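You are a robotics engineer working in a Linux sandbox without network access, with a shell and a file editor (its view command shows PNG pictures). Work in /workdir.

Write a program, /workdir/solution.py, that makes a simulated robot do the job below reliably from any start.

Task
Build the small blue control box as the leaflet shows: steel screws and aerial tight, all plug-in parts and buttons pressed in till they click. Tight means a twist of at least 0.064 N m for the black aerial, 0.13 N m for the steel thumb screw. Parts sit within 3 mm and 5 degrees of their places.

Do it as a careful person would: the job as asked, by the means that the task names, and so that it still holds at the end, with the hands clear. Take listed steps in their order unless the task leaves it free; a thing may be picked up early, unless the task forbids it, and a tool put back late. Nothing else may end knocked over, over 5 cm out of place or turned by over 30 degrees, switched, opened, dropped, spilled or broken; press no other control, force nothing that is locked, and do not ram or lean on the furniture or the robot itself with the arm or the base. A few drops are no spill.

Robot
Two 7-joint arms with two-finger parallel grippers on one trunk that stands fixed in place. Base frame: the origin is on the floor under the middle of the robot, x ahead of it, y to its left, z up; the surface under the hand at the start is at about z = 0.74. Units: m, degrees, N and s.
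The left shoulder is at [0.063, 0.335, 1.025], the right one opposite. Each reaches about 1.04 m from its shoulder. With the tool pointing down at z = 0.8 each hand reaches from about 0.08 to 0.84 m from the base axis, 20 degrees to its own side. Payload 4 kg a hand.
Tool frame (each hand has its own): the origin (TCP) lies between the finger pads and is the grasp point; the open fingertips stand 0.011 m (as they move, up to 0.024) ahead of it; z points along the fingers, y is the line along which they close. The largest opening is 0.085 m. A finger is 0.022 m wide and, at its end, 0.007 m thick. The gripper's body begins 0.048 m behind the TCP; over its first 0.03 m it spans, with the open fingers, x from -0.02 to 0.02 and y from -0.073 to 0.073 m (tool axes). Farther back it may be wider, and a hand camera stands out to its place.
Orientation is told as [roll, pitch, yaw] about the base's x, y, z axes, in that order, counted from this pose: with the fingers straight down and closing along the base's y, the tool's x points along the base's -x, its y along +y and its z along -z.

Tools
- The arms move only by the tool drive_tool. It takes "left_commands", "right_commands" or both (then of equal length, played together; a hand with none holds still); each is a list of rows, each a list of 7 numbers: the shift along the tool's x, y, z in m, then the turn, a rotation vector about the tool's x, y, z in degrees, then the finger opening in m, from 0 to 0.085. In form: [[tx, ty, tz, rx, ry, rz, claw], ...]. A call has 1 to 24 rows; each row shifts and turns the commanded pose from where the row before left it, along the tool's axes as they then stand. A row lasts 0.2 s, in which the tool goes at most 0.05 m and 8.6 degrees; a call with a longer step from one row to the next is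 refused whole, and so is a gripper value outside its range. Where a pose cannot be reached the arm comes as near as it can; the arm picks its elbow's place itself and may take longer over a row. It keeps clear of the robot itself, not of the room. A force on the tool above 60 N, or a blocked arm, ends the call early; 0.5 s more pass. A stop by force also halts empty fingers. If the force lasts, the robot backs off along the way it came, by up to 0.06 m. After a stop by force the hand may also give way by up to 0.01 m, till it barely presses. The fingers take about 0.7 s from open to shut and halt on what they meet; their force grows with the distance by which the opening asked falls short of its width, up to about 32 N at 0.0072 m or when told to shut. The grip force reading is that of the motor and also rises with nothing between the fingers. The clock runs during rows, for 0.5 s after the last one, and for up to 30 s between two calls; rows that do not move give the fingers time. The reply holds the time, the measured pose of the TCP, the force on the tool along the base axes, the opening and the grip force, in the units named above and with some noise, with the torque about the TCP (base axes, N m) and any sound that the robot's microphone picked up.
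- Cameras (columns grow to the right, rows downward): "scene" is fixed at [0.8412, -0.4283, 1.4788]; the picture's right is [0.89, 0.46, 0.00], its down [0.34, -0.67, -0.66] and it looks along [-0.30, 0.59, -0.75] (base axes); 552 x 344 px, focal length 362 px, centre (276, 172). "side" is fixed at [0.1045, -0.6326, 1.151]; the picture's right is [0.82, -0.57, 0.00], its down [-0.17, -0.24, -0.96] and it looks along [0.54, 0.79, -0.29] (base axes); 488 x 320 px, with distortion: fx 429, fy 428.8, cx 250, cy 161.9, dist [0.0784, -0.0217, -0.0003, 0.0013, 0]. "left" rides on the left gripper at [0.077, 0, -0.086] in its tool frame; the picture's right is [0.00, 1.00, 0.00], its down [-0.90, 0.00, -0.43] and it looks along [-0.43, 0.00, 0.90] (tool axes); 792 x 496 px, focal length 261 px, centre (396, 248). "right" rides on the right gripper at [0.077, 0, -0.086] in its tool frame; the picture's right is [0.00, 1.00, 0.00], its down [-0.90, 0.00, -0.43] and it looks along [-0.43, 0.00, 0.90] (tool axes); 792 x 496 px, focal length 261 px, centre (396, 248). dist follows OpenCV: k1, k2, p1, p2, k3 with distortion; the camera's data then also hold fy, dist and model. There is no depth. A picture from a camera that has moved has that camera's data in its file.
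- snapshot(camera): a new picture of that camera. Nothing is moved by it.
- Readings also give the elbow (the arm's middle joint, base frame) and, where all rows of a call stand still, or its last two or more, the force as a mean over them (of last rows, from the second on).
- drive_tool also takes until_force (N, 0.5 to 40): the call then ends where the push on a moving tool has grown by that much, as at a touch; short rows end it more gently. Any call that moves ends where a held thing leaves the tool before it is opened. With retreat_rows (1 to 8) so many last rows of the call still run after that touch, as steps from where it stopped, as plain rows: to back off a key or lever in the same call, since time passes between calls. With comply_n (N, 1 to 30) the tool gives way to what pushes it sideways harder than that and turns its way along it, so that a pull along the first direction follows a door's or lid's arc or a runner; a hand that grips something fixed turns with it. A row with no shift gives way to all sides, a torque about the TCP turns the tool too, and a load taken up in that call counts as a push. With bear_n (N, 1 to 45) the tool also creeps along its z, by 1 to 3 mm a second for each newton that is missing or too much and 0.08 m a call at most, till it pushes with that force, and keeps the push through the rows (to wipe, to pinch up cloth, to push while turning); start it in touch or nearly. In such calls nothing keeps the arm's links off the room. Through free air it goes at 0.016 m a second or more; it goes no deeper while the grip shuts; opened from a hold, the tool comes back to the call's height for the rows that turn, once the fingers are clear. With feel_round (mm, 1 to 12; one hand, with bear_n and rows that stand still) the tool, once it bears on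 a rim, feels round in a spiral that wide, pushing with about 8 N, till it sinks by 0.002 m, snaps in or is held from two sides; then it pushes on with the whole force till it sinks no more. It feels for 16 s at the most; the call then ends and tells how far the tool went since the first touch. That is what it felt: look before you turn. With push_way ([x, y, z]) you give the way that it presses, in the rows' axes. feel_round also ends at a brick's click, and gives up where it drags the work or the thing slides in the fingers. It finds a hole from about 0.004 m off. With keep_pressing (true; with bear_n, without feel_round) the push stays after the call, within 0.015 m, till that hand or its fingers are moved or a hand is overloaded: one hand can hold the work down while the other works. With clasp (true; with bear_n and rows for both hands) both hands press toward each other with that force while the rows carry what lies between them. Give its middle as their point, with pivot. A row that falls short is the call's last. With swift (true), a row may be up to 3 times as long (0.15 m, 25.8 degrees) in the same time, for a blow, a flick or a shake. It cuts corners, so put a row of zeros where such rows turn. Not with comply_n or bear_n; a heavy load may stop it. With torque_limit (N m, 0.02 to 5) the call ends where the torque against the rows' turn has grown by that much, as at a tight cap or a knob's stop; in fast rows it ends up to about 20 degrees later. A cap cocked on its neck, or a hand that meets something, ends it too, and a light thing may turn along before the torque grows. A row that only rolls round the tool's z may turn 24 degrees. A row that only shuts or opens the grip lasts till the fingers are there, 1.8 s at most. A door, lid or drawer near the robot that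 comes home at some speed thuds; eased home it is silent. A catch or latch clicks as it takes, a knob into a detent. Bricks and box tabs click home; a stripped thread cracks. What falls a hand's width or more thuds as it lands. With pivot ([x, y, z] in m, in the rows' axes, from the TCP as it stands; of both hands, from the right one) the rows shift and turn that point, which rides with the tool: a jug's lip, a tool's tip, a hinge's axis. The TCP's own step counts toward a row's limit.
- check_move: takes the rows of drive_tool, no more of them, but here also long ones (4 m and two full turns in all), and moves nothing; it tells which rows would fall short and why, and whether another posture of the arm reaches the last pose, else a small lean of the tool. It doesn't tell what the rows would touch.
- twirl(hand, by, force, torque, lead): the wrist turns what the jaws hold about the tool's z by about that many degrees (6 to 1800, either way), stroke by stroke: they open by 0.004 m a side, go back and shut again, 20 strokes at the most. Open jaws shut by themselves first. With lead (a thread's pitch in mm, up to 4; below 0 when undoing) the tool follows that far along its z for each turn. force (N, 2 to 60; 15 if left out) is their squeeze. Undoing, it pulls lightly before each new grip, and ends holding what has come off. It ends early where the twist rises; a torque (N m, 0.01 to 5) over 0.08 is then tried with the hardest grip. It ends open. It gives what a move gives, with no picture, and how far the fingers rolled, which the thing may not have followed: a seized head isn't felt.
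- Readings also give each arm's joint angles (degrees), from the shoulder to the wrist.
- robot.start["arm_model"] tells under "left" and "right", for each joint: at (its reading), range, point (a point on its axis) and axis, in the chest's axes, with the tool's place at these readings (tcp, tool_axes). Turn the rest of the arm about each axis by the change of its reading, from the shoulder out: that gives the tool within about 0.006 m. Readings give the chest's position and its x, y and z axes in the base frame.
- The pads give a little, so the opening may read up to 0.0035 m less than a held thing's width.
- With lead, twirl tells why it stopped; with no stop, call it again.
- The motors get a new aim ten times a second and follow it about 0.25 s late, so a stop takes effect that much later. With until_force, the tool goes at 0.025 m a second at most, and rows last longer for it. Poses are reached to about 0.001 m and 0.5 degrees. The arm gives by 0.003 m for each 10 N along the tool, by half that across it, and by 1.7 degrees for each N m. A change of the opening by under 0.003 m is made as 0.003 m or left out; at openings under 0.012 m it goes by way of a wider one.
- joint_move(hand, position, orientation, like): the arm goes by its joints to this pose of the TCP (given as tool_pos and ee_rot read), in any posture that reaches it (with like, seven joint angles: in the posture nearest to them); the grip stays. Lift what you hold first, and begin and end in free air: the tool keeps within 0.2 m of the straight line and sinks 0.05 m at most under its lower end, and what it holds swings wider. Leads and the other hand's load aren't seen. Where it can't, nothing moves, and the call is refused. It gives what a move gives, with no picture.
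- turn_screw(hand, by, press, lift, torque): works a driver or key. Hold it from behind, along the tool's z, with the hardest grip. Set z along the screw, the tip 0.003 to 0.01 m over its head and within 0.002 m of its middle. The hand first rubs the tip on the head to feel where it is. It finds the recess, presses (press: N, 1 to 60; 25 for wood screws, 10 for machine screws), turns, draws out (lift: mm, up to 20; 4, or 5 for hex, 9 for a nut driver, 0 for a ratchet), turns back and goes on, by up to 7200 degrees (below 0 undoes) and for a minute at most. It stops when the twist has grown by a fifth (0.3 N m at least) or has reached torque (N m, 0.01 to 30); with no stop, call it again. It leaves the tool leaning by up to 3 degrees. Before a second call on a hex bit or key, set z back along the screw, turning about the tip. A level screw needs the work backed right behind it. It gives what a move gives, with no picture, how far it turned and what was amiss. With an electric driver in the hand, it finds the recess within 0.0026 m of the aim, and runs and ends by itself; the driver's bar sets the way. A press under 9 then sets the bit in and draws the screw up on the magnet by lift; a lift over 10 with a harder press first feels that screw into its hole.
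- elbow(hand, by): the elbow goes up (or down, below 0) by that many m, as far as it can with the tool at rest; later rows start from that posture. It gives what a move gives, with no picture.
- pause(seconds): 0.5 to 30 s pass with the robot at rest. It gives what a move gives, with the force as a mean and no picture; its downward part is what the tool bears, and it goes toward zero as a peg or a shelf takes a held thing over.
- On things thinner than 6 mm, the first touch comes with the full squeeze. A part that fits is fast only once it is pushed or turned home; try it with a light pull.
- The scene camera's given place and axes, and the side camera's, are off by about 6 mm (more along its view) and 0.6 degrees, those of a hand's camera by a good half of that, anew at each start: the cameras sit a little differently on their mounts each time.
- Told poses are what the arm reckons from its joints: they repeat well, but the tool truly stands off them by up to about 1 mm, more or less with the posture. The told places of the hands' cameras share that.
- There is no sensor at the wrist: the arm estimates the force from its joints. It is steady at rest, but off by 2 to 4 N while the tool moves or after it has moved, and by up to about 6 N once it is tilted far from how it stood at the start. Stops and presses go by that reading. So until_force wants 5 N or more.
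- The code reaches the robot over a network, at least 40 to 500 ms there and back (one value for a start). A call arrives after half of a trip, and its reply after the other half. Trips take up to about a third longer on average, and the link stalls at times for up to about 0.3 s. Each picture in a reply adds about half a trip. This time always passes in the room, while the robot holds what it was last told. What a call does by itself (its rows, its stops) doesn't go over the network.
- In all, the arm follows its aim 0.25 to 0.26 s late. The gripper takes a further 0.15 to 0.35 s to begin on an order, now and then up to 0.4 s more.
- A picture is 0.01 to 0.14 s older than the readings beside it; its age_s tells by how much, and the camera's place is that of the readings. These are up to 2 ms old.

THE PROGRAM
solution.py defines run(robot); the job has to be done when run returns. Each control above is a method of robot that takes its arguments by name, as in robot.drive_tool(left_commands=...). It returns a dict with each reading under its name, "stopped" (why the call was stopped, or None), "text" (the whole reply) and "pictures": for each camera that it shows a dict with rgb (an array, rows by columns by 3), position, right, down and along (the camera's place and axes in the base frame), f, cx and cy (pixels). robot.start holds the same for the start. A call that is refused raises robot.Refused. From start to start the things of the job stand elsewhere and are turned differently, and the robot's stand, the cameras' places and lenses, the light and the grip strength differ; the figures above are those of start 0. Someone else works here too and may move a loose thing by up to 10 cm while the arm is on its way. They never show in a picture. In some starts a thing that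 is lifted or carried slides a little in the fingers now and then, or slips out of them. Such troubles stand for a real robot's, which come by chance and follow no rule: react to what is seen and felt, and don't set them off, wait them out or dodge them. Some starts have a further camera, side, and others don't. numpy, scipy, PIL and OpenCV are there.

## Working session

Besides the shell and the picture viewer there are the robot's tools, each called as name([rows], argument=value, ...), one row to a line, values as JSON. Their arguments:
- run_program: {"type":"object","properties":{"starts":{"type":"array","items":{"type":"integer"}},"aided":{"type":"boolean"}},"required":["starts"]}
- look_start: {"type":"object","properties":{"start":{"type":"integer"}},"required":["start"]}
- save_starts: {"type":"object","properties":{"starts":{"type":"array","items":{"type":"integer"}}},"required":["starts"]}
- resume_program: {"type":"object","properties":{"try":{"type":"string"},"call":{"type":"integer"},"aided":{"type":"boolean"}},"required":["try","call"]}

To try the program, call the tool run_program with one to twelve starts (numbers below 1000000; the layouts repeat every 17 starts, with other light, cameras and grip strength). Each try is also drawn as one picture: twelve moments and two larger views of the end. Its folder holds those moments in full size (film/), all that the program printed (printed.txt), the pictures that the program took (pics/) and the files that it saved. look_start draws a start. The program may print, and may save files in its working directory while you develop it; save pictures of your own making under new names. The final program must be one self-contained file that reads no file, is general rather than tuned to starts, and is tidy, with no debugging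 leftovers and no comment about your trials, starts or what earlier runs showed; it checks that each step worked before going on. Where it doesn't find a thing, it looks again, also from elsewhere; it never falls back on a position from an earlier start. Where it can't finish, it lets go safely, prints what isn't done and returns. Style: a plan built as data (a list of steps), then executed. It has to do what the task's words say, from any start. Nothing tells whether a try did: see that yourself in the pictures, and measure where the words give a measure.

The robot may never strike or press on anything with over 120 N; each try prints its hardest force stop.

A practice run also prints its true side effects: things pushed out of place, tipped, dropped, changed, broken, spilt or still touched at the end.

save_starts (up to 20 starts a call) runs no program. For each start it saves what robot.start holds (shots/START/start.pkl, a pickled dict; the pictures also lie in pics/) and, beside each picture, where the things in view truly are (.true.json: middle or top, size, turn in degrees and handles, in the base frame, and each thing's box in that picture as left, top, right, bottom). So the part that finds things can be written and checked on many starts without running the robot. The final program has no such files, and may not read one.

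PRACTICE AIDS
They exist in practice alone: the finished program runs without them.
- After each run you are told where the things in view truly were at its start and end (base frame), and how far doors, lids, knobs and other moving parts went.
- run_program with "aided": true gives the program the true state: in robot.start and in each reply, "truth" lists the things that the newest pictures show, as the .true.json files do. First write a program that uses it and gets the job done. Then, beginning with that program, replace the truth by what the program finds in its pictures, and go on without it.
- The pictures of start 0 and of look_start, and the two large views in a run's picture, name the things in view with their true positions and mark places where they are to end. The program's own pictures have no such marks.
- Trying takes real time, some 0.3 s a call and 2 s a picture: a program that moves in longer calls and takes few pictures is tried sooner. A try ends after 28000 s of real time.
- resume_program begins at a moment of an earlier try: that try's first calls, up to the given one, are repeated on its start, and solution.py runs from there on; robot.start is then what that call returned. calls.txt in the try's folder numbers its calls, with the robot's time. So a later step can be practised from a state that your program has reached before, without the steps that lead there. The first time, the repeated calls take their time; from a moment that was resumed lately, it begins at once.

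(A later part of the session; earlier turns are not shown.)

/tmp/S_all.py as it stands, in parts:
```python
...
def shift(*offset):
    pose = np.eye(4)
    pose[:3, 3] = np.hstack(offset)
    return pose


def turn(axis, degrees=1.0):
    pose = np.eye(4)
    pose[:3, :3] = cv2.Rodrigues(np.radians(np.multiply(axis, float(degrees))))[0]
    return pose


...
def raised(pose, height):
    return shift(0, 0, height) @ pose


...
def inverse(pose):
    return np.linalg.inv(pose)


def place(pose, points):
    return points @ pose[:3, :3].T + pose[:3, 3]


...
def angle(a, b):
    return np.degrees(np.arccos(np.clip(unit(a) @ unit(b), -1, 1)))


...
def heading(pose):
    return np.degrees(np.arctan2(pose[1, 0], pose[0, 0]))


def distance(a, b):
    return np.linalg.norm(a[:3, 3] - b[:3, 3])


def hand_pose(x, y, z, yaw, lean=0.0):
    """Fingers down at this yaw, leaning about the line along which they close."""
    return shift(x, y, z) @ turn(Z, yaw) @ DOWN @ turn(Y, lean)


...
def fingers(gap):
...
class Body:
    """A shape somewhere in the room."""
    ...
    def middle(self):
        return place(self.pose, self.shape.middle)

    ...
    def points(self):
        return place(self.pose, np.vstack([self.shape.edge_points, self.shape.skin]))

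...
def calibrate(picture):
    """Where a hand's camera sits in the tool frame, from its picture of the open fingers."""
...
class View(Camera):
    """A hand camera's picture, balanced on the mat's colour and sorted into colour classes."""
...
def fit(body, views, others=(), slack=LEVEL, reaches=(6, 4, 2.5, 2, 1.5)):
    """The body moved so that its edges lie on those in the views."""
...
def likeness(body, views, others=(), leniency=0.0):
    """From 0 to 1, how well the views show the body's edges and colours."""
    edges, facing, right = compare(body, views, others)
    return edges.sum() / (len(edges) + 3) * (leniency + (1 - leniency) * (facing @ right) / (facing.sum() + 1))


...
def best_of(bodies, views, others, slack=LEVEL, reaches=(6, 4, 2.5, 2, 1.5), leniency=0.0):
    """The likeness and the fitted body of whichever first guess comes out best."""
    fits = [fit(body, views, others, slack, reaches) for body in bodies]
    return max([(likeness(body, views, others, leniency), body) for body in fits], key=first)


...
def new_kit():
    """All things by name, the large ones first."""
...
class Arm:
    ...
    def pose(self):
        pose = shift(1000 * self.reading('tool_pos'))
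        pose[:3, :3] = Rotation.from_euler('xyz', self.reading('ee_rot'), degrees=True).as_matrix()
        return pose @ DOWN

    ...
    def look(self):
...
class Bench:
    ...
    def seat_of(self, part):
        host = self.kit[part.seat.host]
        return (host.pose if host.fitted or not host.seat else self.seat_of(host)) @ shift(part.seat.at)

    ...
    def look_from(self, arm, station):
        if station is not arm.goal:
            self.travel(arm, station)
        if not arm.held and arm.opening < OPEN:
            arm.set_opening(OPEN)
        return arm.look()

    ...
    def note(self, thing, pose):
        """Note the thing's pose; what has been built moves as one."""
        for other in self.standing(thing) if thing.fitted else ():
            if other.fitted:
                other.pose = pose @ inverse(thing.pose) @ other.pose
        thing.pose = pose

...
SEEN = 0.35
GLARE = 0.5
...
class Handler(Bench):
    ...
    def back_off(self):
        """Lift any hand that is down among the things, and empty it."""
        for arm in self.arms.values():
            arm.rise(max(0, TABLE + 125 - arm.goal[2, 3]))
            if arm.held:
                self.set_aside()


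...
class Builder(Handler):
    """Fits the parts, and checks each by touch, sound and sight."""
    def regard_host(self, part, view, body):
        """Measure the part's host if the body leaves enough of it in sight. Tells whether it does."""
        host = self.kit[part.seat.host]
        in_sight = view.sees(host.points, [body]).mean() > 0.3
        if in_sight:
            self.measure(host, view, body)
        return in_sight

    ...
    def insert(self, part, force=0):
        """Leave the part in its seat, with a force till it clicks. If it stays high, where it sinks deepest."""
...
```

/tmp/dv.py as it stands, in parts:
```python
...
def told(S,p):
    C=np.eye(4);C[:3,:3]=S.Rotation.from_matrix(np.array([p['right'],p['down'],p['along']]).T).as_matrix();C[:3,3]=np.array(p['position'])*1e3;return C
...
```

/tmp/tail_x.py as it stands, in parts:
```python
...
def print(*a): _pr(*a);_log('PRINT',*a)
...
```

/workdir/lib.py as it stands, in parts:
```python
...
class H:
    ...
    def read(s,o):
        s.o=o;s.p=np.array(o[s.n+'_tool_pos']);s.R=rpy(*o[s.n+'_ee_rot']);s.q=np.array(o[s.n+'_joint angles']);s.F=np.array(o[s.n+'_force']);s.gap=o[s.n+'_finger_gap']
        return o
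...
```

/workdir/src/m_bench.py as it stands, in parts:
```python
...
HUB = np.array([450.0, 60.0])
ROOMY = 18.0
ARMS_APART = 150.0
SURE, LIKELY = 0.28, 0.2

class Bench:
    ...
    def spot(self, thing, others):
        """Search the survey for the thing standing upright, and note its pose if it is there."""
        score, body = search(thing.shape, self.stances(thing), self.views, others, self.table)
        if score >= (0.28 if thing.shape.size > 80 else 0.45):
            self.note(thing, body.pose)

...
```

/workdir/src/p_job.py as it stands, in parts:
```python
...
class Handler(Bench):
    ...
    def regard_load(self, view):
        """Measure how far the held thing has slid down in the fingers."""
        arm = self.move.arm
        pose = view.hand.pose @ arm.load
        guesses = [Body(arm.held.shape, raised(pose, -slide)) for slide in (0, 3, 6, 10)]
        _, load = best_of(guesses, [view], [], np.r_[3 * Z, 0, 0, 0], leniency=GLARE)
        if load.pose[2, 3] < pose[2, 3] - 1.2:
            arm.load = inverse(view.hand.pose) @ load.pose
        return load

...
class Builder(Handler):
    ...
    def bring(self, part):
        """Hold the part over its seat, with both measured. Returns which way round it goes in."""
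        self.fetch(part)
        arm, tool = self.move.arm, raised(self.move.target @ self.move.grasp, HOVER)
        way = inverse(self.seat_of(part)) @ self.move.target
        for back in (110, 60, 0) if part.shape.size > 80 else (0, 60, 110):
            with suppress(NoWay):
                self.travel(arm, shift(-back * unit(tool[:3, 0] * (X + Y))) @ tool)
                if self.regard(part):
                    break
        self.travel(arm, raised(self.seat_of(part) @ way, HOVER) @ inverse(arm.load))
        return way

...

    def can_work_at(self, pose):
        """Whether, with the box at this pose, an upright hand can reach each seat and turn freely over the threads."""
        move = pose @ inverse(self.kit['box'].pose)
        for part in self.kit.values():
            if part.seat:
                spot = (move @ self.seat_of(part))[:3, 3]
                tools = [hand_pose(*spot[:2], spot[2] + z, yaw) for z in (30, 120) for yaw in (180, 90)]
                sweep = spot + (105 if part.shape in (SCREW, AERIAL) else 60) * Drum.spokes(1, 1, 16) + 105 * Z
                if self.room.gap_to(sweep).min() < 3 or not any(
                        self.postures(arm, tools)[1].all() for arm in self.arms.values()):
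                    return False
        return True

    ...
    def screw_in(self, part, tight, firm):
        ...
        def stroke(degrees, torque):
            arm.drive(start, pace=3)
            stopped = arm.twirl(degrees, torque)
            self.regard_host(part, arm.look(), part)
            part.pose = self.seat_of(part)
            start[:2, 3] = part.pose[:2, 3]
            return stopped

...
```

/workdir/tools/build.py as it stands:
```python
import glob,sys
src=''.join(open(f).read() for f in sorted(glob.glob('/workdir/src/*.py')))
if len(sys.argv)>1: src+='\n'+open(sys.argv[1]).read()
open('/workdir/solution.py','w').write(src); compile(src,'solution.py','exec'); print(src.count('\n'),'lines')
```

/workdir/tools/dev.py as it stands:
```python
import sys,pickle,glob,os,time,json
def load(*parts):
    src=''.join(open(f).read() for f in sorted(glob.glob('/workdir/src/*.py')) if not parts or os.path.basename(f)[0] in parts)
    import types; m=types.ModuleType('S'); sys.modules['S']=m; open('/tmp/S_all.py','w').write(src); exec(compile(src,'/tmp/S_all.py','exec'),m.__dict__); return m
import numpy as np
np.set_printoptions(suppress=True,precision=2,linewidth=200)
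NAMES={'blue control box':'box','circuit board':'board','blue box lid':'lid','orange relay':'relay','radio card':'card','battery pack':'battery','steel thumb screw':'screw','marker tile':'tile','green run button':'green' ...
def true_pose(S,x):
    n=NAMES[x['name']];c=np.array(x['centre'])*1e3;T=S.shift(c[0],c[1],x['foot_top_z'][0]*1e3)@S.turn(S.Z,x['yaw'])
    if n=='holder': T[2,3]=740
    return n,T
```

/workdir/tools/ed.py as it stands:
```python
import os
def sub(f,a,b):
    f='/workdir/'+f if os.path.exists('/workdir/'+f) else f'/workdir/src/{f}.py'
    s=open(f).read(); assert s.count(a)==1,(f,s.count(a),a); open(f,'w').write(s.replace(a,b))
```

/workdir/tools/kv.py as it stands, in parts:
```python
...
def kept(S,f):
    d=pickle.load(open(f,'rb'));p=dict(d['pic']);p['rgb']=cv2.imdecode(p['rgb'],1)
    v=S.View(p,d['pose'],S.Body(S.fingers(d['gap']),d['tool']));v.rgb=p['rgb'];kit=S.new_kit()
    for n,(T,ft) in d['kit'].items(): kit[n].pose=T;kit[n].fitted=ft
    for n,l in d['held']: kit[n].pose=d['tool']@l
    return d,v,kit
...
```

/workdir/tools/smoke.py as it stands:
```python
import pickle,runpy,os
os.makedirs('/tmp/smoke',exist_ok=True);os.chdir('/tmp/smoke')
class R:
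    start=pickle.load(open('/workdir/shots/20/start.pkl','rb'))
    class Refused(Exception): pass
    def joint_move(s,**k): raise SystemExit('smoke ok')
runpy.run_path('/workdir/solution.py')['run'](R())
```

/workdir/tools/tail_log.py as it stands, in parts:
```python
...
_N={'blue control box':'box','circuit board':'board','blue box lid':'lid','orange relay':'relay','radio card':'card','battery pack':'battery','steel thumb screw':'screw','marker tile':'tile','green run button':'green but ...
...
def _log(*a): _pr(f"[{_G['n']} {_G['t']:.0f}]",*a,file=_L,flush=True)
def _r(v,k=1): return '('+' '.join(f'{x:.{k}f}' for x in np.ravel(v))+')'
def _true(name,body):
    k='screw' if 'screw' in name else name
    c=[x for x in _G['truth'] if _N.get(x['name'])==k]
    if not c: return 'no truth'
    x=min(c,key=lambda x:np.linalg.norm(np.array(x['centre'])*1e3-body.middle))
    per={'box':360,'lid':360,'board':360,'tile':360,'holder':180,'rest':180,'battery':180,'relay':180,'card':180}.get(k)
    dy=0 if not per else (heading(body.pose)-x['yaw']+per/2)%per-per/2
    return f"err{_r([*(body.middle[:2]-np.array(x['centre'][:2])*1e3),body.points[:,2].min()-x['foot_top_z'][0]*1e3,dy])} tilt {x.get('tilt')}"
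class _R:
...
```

View /workdir/view/a.png

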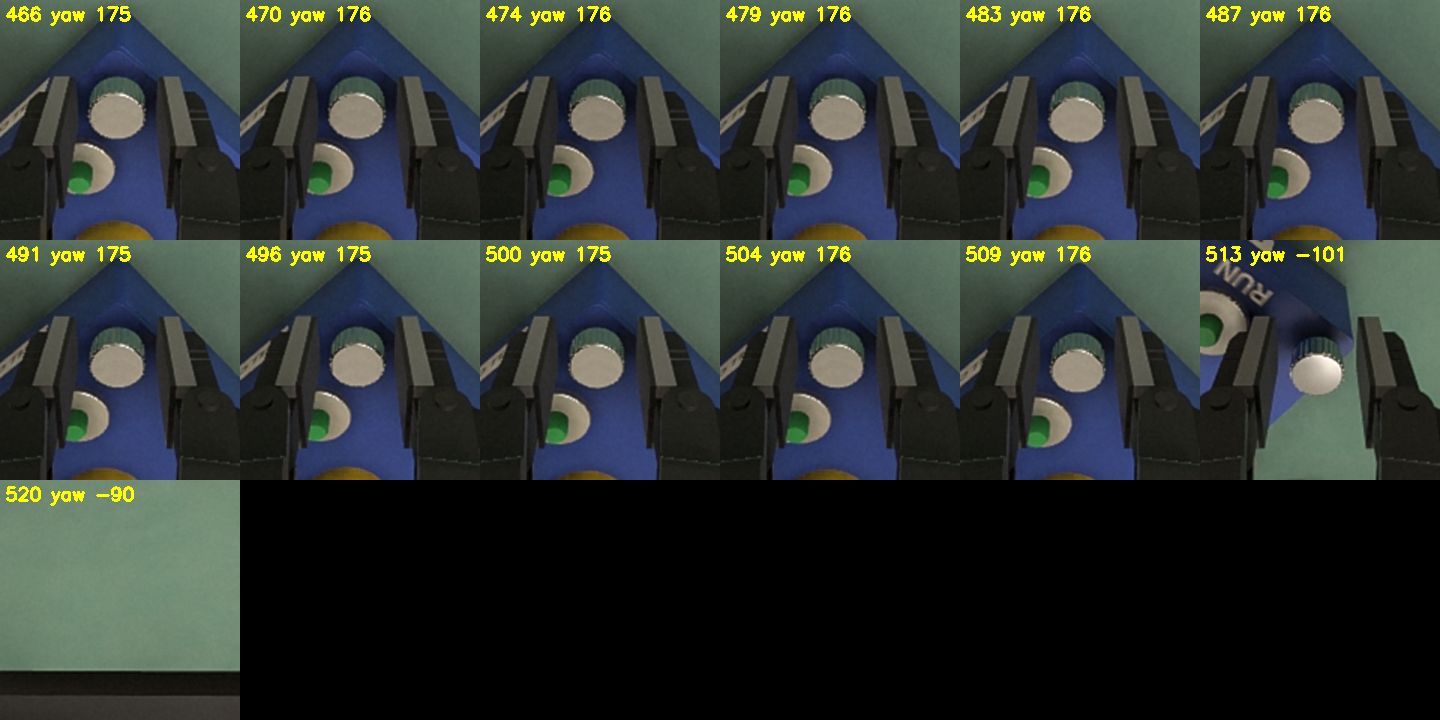

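```bash
cd /workdir && grep -n "SCREW\b.*=\|AERIAL\b.*=" -A2 src/b_shapes.py | head -12; cat > /tmp/d9.py <<'E'
import sys; sys.path.insert(0,'/workdir/tools')
from dv import *
S=load()
def go(run,s):
    st=pickle.load(open(f'/workdir/shots/{s}/start.pkl','rb'));cal={h:S.calibrate(st['pictures'][h]) for h in('left','right')}
    calls=[l.split() for l in open(f'/workdir/runs/{run}/calls.txt')]
    fs=sorted(glob.glob(f'/workdir/runs/{run}/pics/*.png'),key=lambda f:int(f.split('/')[-1].split('_')[0]))
    last=None;out=[]
    for f in fs:
        side=f.split('_')[-1][:-4]
        if side not in cal: continue
        p=json.load(open(f[:-3]+'json'));T=told(S,p)@S.inverse(S.MOUNT)
        z=T[2,3]
        if not(815<z<826 and T[2,2]<-.995): continue
        p['rgb']=cv2.imread(f)[:,:,::-1].copy()
        best=[]
        for nm,sh,z0,gap in(('s',S.SCREW,780.2,27),('a',S.AERIAL,792.5,24)):
            v=S.View(p,T@cal[side],S.Body(S.fingers(gap),T))
            G=[S.Body(sh,S.shift((T[:3,3]+k*T[:3,0])[:2],z0)) for k in range(-12,13,4)]
            sc,b=S.best_of(G,[v],[],S.LEVEL,leniency=.5);o=S.place(S.inverse(T),b.pose[:3,3])
            best.append((sc,f'{nm}{sc:.2f}({o[0]:.1f},{o[1]:.1f})'))
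        out.append(f.split('/')[-1].split('_')[0]+':'+max(best)[1])
    print(run,' '.join(out))
go(sys.argv[1],int(sys.argv[1].split('start')[1]))
E
python3 /tmp/d9.py 036_start28 & python3 /tmp/d9.py 036_start35; wait
```

```text
175:SCREW = Shape(2.5, Drum(0, 0, 0, 9, 2.5, 'steel'), Drum(0, 0, 9, 14, 5.5, 'steel'), Drum(0, 0, 14, 25, 9, 'steel'))
176-TILE = Shape(3, Brick(0, 0, 0, 15, 26, 26, 'white'), Brick(0, 0, 15, 15, 20, 20, 'any'),
177-             *[Brick(column * 10 / 3 - 5, 5 - row * 10 / 3, 15, 15, 2.9, 2.9, 'white' if cell == '1' else 'black')
--
180:AERIAL = Shape(3, Drum(0, 0, 0, 14, 7.5, 'black'), Drum(0, 0, 14, 72, 6.6, 'black', top_radius=4.2),
181-               Drum(0, 0, 75, 75, 3, 'any'))
182-HOLDER = Shape(8, Brick(0, 0, 0, 14, 150, 72, 'grey'), Drum(-55, 22, 14, 14, 3, 'any'), Drum(0, 22, 14, 14, 3, 'any'))
036_start28 271:s0.55(-2.4,-0.6) 276:s0.55(-1.5,-0.1) 280:s0.54(-2.3,-0.1) 285:s0.56(-1.4,-0.1) 289:s0.55(-1.1,0.2) 294:s0.54(-1.9,0.1) 298:s0.53(-0.6,0.0) 303:s0.56(-0.8,-0.3) 307:s0.51(-0.7,0.1) 312:s0.52(-0.4,-0.2) 316:s0.51(-0.2,-0.2) 320:s0.47(-0.4,0.2) 325:s0.57(0.7,-0.3) 329:s0.49(0.4,-0.2) 334:s0.47(0.8,-0.2) 338:s0.52(0.8,-0.3) 342:s0.44(1.1,0.2) 347:s0.47(0.6,-0.3) 351:s0.58(3.3,0.1) 356:s0.59(2.7,0.0) 466:s0.65(-2.1,0.3) 470:s0.68(-2.2,-0.2) 474:s0.70(-2.7,0.3) 479:s0.71(-2.5,0.4) 483:s0.68(-4.0,0.2) 487:s0.67(-4.6,0.0) 491:s0.64(-6.6,0.2) 496:s0.66(-6.9,0.4) 500:s0.67(-5.8,0.1) 504:s0.66(-5.8,0.0) 509:s0.62(-8.5,0.2) 513:s0.51(-10.4,-0.2) 578:s0.57(0.3,0.5) 582:s0.56(0.1,0.4) 586:s0.56(0.6,0.4) 590:s0.51(-0.0,0.4) 595:s0.50(0.6,0.4) 599:s0.46(1.0,0.7) 603:s0.37(1.0,0.3) 607:s0.38(2.4,0.1) 612:s0.36(2.2,0.8) 641:s0.37(-5.3,1.7) 648:s0.36(-5.0,1.7) 798:a0.53(-1.0,0.2) 802:a0.51(-0.4,0.1) 807:a0.57(-0.4,0.0) 811:a0.57(0.1,0.0) 815:a0.60(-0.1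,-0.0) 819:a0.60(0.3,-0.0) 823:a0.64(0.0,0.2) 827:a0.63(0.8,0.1) 832:a0.66(1.1,0.1) 836:a0.74(1.6,0.1) 840:a0.68(1.2,0.1)
036_start35 273:s0.71(-2.2,0.2) 278:s0.70(-2.3,0.2) 282:s0.70(-2.7,0.1) 287:s0.68(-3.6,-0.0) 291:s0.68(-4.3,0.2) 296:s0.71(-5.1,0.6) 300:s0.72(-5.8,-0.1) 305:s0.73(-5.7,0.3) 309:s0.71(-6.0,0.1) 314:s0.57(-3.4,0.6) 318:s0.64(-1.8,0.5) 323:s0.64(-1.9,0.1) 327:s0.64(-2.8,0.0) 331:s0.63(-2.9,-0.3) 336:s0.62(-0.3,-0.0) 341:s0.62(-4.7,0.3) 345:s0.61(-5.6,0.2) 349:s0.63(-7.7,0.2) 354:s0.49(-10.1,-0.2) 421:s0.49(1.6,0.1) 425:s0.49(-0.5,0.0) 430:s0.49(-2.6,1.2) 470:s0.62(-1.5,0.1) 474:s0.59(-2.0,0.1) 479:s0.59(-1.9,0.0) 483:s0.58(-1.2,0.1) 487:s0.60(-1.1,-0.6) 491:s0.58(-1.8,0.2) 496:s0.55(-0.7,0.3) 500:s0.55(-0.5,0.1) 504:s0.56(-0.0,0.5) 508:s0.53(-0.6,0.4) 513:s0.54(0.2,0.2) 517:s0.53(0.7,0.1) 521:s0.52(-0.2,0.2) 525:s0.53(1.0,0.3) 530:s0.51(0.1,0.2) 534:s0.46(0.5,-0.1) 538:s0.49(1.4,0.7) 542:s0.43(2.3,-0.0) 547:s0.47(1.3,-0.1) 551:s0.43(1.2,-0.6) 579:s0.34(1.4,-2.0) 587:s0.35(-1.4,-1.9) 725:a0.55(-0.6,0.0) 730:a0.54(-0.4,0.2) 734:a0.60(-0.2,0.0) 738:a0.58(0.4,0.0) 742:a0.61(0.4,0.0) 746:a0.64(0.8,0.1) 751:a0.63(0.2,0.0) 755:a0.62(1.5,0.0) 759:a0.63(1.0,-0.0) 763:a0.69(1.7,0.0) 767:a0.66(2.0,0.0)
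```

```bash
cd /workdir && cat > /tmp/e3.py <<'E'
import sys; sys.path.insert(0,'tools')
from ed import sub
sub('p_job','''            self.regard_host(part, arm.look(), part)
            part.pose = self.seat_of(part)
''','''            self.follow(part, arm.look())
''')
sub('p_job','''    def can_work_at(self''','''    def follow(self, part, view):
        """Turning may drag the part along the finger pads, and with it all that is built. Note where to."""
        host, pose = self.kit[part.seat.host], raised(self.seat_of(part), part.seat.meets / 2)
        guesses = [Body(part.shape, shift(step * view.hand.pose[:3, 0]) @ pose) for step in (0, -4, 4)]
        score, body = best_of(guesses, [view], [], leniency=GLARE)
        if score > SEEN and distance(body.pose, pose) > 3:
            self.note(host, shift(body.pose[:3, 3] - pose[:3, 3]) @ host.pose)
        part.pose = self.seat_of(part)

    def can_work_at(self''')
E
python3 /tmp/e3.py; sed -n "/STEP lid/,/STEP first/p" runs/036_start44/log.txt | cut -c1-150 | sed -n '1,22p;60,90p'
```

```text
[137 217] STEP lid
[137 217]  take lid right w 38 lean 0 at (613 -228 756) cost 4.0
[141 225]   measure lid 0.75 err(0.5 -0.6 0.0 -0.3) tilt 0
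[148 236]   gap 38.0 force 33
[151 240]   load (0.0 -0.1 0.0) (-0.0 -0.0 0.1) gap 37.6 0.38 err(0.9 -0.6 1.7 2.0) tilt 1
[151 240]   measure box 0.76 err(0.7 -0.9 0.0 -0.2) tilt 0
[155 246]   load (0.0 -0.1 0.0) (-0.0 -0.0 0.1) gap 37.6 0.37 err(0.6 -0.9 1.6 2.0) tilt 1
[157 249]     drive_tool {'until_force': 6} z 818.7 gap 37.6 F (0.1 -0.8 1.7) | stopped in row 9: 
[158 251]     drive_tool {'until_force': 6} z 819.1 gap 37.6 F (-0.4 -0.2 2.2) | stopped in row 6: 
[158 251]   tried (0.0 0.0) height 6.6 clicked False
[161 253]   load (0.0 -0.1 0.0) (-0.0 -0.0 0.1) gap 37.6 0.38 err(0.6 -0.9 -0.1 1.6) tilt 0
[163 256]     drive_tool {'until_force': 6} z 818.9 gap 37.6 F (0.5 -0.5 3.4) | stopped in row 8: 
[164 258]     drive_tool {'until_force': 6} z 818.9 gap 37.6 F (0.6 -0.6 3.5) | stopped in row 6: 
[164 258]   tried (0.0 0.0) height 6.4 clicked False
[167 260]   load (0.0 -0.1 0.0) (-0.0 -0.0 0.1) gap 37.6 0.36 err(-0.0 -0.8 0.3 1.7) tilt 1
[169 264]     drive_tool {'until_force': 6} z 819.2 gap 37.6 F (-0.6 -0.6 1.6) | stopped in row 9: 
[170 266]     drive_tool {'until_force': 6} z 819.0 gap 37.6 F (-0.4 -0.8 1.4) | stopped in row 6: 
[170 266]   tried (1.3 0.0) height 6.5 clicked False
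[173 268]   load (0.0 -0.1 0.0) (-0.0 -0.0 0.1) gap 37.6 0.37 err(0.6 -1.0 1.3 1.6) tilt 1
[175 272]     drive_tool {'until_force': 6} z 818.6 gap 37.6 F (1.0 -0.2 1.9) | stopped in row 9: 
[176 273]     drive_tool {'until_force': 6} z 818.7 gap 37.6 F (0.9 -0.9 1.7) | stopped in row 7: 
[176 273]   tried (-1.3 0.0) height 6.2 clicked False
[302 556] STEP first screw
```

```bash
cd /workdir && cat > /tmp/d10.py <<'E'
import sys; sys.path.insert(0,'/workdir/tools')
from kv import *
S=load()
for run in sys.argv[2:]:
  out=[]
  for f in sorted(glob.glob(f'/workdir/runs/{run}/v*_box.pkl')):
    d=pickle.load(open(f,'rb'))
    if not d['held'] or d['held'][0][0]!=sys.argv[1]: continue
    d,v,kit=kept(S,f);t=kit[sys.argv[1]];tr=[x for x in d['truth'] if NAMES.get(x['name'])==sys.argv[1]]
    if not tr: continue
    e=lambda b:(S.heading(b.pose)-tr[0]['yaw']+180)%360-180
    b=S.fit(t,[v],[],np.array([.3,.3,0,0,0,3]))
    b2=S.fit(t,[v],[],np.array([.5,.5,1,1,1,3]))
    out.append(f"{f.split('/v')[-1][:3]}: {S.likeness(t,[v],[],.5):.2f}>{S.likeness(b,[v],[],.5):.2f}>{S.likeness(b2,[v],[],.5):.2f} e{e(t):.1f}>{e(b):.1f}>{e(b2):.1f} d{(b.middle-t.middle)[:2].round(1)} tilt{S.angle(b2.pose[:3,2],S.Z):.1f}")
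  print(run,' | '.join(out[:3]))
E
python3 /tmp/d10.py lid 036_start44 036_start28 036_start35 036_start41 030_start20 030_start22 030_start32 034_start17 034_start19 034_start23 034_start29
```

```text
036_start44 151: 0.38>0.66>0.67 e2.0>-0.2>-0.2 d[0.4 0.1] tilt0.7 | 291: 0.72>0.72>0.72 e0.1>0.1>0.0 d[-0.   0.1] tilt0.2
036_start28 187: 0.65>0.65>0.67 e-0.3>-0.3>-0.2 d[ 0. -0.] tilt0.3
036_start35 191: 0.73>0.73>0.73 e0.1>0.1>0.1 d[-0. -0.] tilt0.1
036_start41 237: 0.68>0.68>0.68 e0.4>0.4>0.4 d[-0.1 -0. ] tilt0.1
030_start20 181: 0.74>0.73>0.77 e0.3>0.3>0.3 d[0.1 0. ] tilt0.2
030_start22 172: 0.77>0.77>0.77 e0.3>0.3>0.3 d[ 0.  -0.1] tilt0.2
030_start32 
034_start17 362: 0.77>0.77>0.77 e-0.0>-0.1>-0.1 d[0. 0.] tilt0.1
034_start19 426: 0.73>0.73>0.74 e0.1>0.2>0.3 d[-0.1  0. ] tilt0.3
034_start23 482: 0.76>0.78>0.80 e-0.5>-0.4>-0.3 d[-0.1 -0. ] tilt0.4
034_start29 
```

```bash
cd /workdir && python3 /tmp/d10.py board 036_start44 036_start28 036_start35 036_start41 030_start20 030_start22 030_start32 034_start17 034_start19 034_start23 034_start29 | cut -c1-170; python3 -c "
import sys; sys.path.insert(0,'tools')
from dv import *
S=load();print({n:round(t.shape.size) for n,t in S.new_kit().items()})"
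```

```text
036_start44 054: 0.66>0.67>0.70 e-0.5>-0.3>-0.5 d[ 0.2 -0.1] tilt1.1 | 058: 0.65>0.65>0.65 e-0.5>-0.4>-0.5 d[-0.1  0. ] tilt0.8
036_start28 054: 0.65>0.65>0.65 e-0.3>-0.3>-0.3 d[-0.1  0. ] tilt0.2 | 058: 0.61>0.61>0.60 e0.2>0.0>-0.0 d[-0.   0.1] tilt0.2
036_start35 054: 0.73>0.73>0.73 e-0.4>-0.3>-0.2 d[-0.2 -0.1] tilt0.3 | 058: 0.72>0.73>0.73 e0.1>0.4>0.4 d[-0.3 -0. ] tilt0.2
036_start41 074: 0.60>0.60>0.61 e-0.0>-0.2>-0.4 d[-0.1  0.2] tilt0.5 | 078: 0.61>0.61>0.63 e-0.0>-0.1>-0.3 d[-0.2  0.3] tilt0.5
030_start20 075: 0.62>0.61>0.63 e-0.0>0.2>-0.1 d[ 0.1 -0.5] tilt0.7 | 079: 0.58>0.59>0.60 e-0.0>-0.0>-0.1 d[ 0.1 -0.3] tilt0.6
030_start22 075: 0.61>0.61>0.62 e0.1>0.2>-0.1 d[-0.2  0.3] tilt0.6 | 079: 0.60>0.59>0.61 e0.1>0.2>-0.1 d[-0.2  0.3] tilt0.9
030_start32 074: 0.67>0.67>0.68 e0.0>0.2>0.3 d[ 0.  -0.2] tilt0.5 | 078: 0.62>0.62>0.63 e0.0>0.2>0.5 d[ 0.  -0.3] tilt0.2
034_start17 054: 0.58>0.58>0.59 e-0.8>-0.6>-0.8 d[ 0. -0.] tilt0.7 | 058: 0.57>0.58>0.58 e-0.8>-0.5>-0.8 d[ 0. -0.] tilt0.8
034_start19 123: 0.70>0.71>0.71 e-0.5>-0.2>-0.2 d[-0.1  0.1] tilt0.2 | 127: 0.68>0.68>0.68 e-0.5>-0.4>-0.4 d[-0.1  0.1] tilt0.3
034_start23 124: 0.58>0.58>0.59 e-0.4>-0.2>-0.5 d[-0.1 -0.1] tilt0.9 | 128: 0.59>0.59>0.60 e-0.4>-0.2>-0.5 d[-0.1 -0.3] tilt0.9
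034_start29 125: 0.75>0.76>0.77 e1.1>0.9>0.8 d[-0. -0.] tilt0.9 | 129: 0.74>0.75>0.75 e0.6>0.5>0.3 d[-0.   0.1] tilt0.4
{'box': 100, 'lid': 98, 'holder': 83, 'board': 55, 'rest': 46, 'battery': 31, 'relay': 19, 'mushroom': 29, 'card': 21, 'aerial': 39, 'tile': 20, 'green button': 17, 'white button': 17, 'black button': 17, 'second screw': 18, 'first screw': 18}
```

```bash
cd /workdir && cat > /tmp/e4.py <<'E'
import sys; sys.path.insert(0,'tools')
from ed import sub
sub('p_job','''        """Measure how far the held thing has slid down in the fingers."""''','''        """Measure how far the held thing has slid down in the fingers, and how far a large one has swivelled."""''')
sub('p_job','''        _, load = best_of(guesses, [view], [], np.r_[3 * Z, 0, 0, 0], leniency=GLARE)
        if load.pose[2, 3] < pose[2, 3] - 1.2:
''','''        swivel = np.array([0.3, 0.3, 0, 0, 0, 3]) * (arm.held.shape.size > LARGE)
        _, load = best_of(guesses, [view], [], np.r_[3 * Z, 0, 0, 0] + swivel, leniency=GLARE)
        if load.pose[2, 3] < pose[2, 3] - 1.2 or abs(heading(load.pose @ inverse(pose))) > 0.6:
''')
sub('p_job','if part.shape.size > 80 else','if part.shape.size > LARGE else')
sub('m_bench','if thing.shape.size > 80 else','if thing.shape.size > LARGE else')
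sub('m_bench','ROOMY = 18.0\n','ROOMY = 18.0\nLARGE = 80.0\n')
E
python3 /tmp/e4.py; cat > /tmp/d11.py <<'E'
import sys; sys.path.insert(0,'/workdir/tools')
from kv import *
S=load()
for run in sys.argv[1:]:
  for f in sorted(glob.glob(f'/workdir/runs/{run}/v*_box.pkl')):
    d=pickle.load(open(f,'rb'))
    if not d['held'] or d['held'][0][0]!='lid': continue
    d,v,kit=kept(S,f);t=kit['lid']
    G=[S.Body(t.shape,S.raised(t.pose,-k)) for k in (0,3,6,10)]
    sc,b=S.best_of(G,[v],[],np.array([.3,.3,3,0,0,3]),leniency=.5)
    print(run,f[-11:],round(sc,2),(b.middle-t.middle).round(1),round(S.heading(b.pose@S.inverse(t.pose)),1))
E
python3 /tmp/d11.py 036_start44 036_start28 036_start35 030_start20 034_start23; cat >> tools/tail_log.py <<'E'
_wd=Builder.withdraw
def _final(s):
    try:
        s.back_off();box=s.kit['box'];arm=s.arms['left' if box.middle[1]>-50 else 'right']
        if s.arms['left'].robot.start.get('truth'):
            s.look_from(arm,hand_pose(min(box.middle[0],660),box.middle[1],930,180));T={}
            for x in _G['truth']: T.setdefault(_N.get(x['name']),[]).append(x)
            B=T['box'][0];P=shift(*np.array(B['centre'][:2])*1e3,B['foot_top_z'][0]*1e3)@turn(Z,B['yaw']);keep=box.pose;out=[]
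            def seat(p): return P if p.name=='box' else seat(s.kit[p.seat.host])@shift(p.seat.at)
            for n,p in s.kit.items():
                if p.seat:
                    m=Body(p.shape,seat(p));c=T.get('screw' if 'screw' in n else n)
                    if not c: out.append(n+' ?');continue
                    x=min(c,key=lambda x:np.linalg.norm(np.array(x['centre'])*1e3-m.middle));per={'lid':360,'board':360,'tile':360,'battery':180,'relay':180,'card':180}.get(n)
                    e=[np.linalg.norm(np.array(x['centre'][:2])*1e3-m.middle[:2]),x['foot_top_z'][0]*1e3-m.points[:,2].min(),0 if not per else (x['yaw']-B['yaw']+per/2)%per-per/2,x.get('tilt') or 0]
                    if e[0]>1.9 or abs(e[1])>1.1 or abs(e[2])>2 or e[3]>1: out.append(n+_r(e))
            _log('FINAL off:',out)
    except Exception as e: _log('FINAL failed',repr(e))
    _wd(s)
Builder.withdraw=_final
E
python3 tools/build.py tools/tail_log.py; python3 tools/smoke.py 2>&1 | tail -1; python3 - <<'E'
import ast,re,glob
src=''.join(open(f).read() for f in sorted(glob.glob('/workdir/src/*.py')))
t=ast.parse(src);names=set()
for n in ast.walk(t):
    if isinstance(n,(ast.FunctionDef,ast.ClassDef)): names.add(n.name)
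    if isinstance(n,ast.Name) and isinstance(n.ctx,ast.Store): names.add(n.id)
    if isinstance(n,ast.Attribute) and isinstance(n.ctx,ast.Store): names.add(n.attr)
    if isinstance(n,ast.arg): names.add(n.arg)
    if isinstance(n,ast.alias): names.add(n.asname or n.name)
print([n for n in names if len(re.findall(r'\b'+n+r'\b',src))<2], max(map(len,src.splitlines())))
E
```

```text
036_start44 151_box.pkl 0.66 [0.5 0.  0.4] -2.1
036_start44 291_box.pkl 0.72 [-0.1  0.1 -0.4] -0.1
036_start28 187_box.pkl 0.65 [ 0.  -0.1 -0.2] 0.0
036_start35 191_box.pkl 0.73 [-0.  -0.   0.1] -0.1
030_start20 181_box.pkl 0.74 [ 0.2 -0.1  0.5] -0.0
034_start23 482_box.pkl 0.78 [-0.  -0.1  0.2] 0.2
1949 lines
AttributeError: 'R' object has no attribute 'drive_tool'
['run'] 130
```

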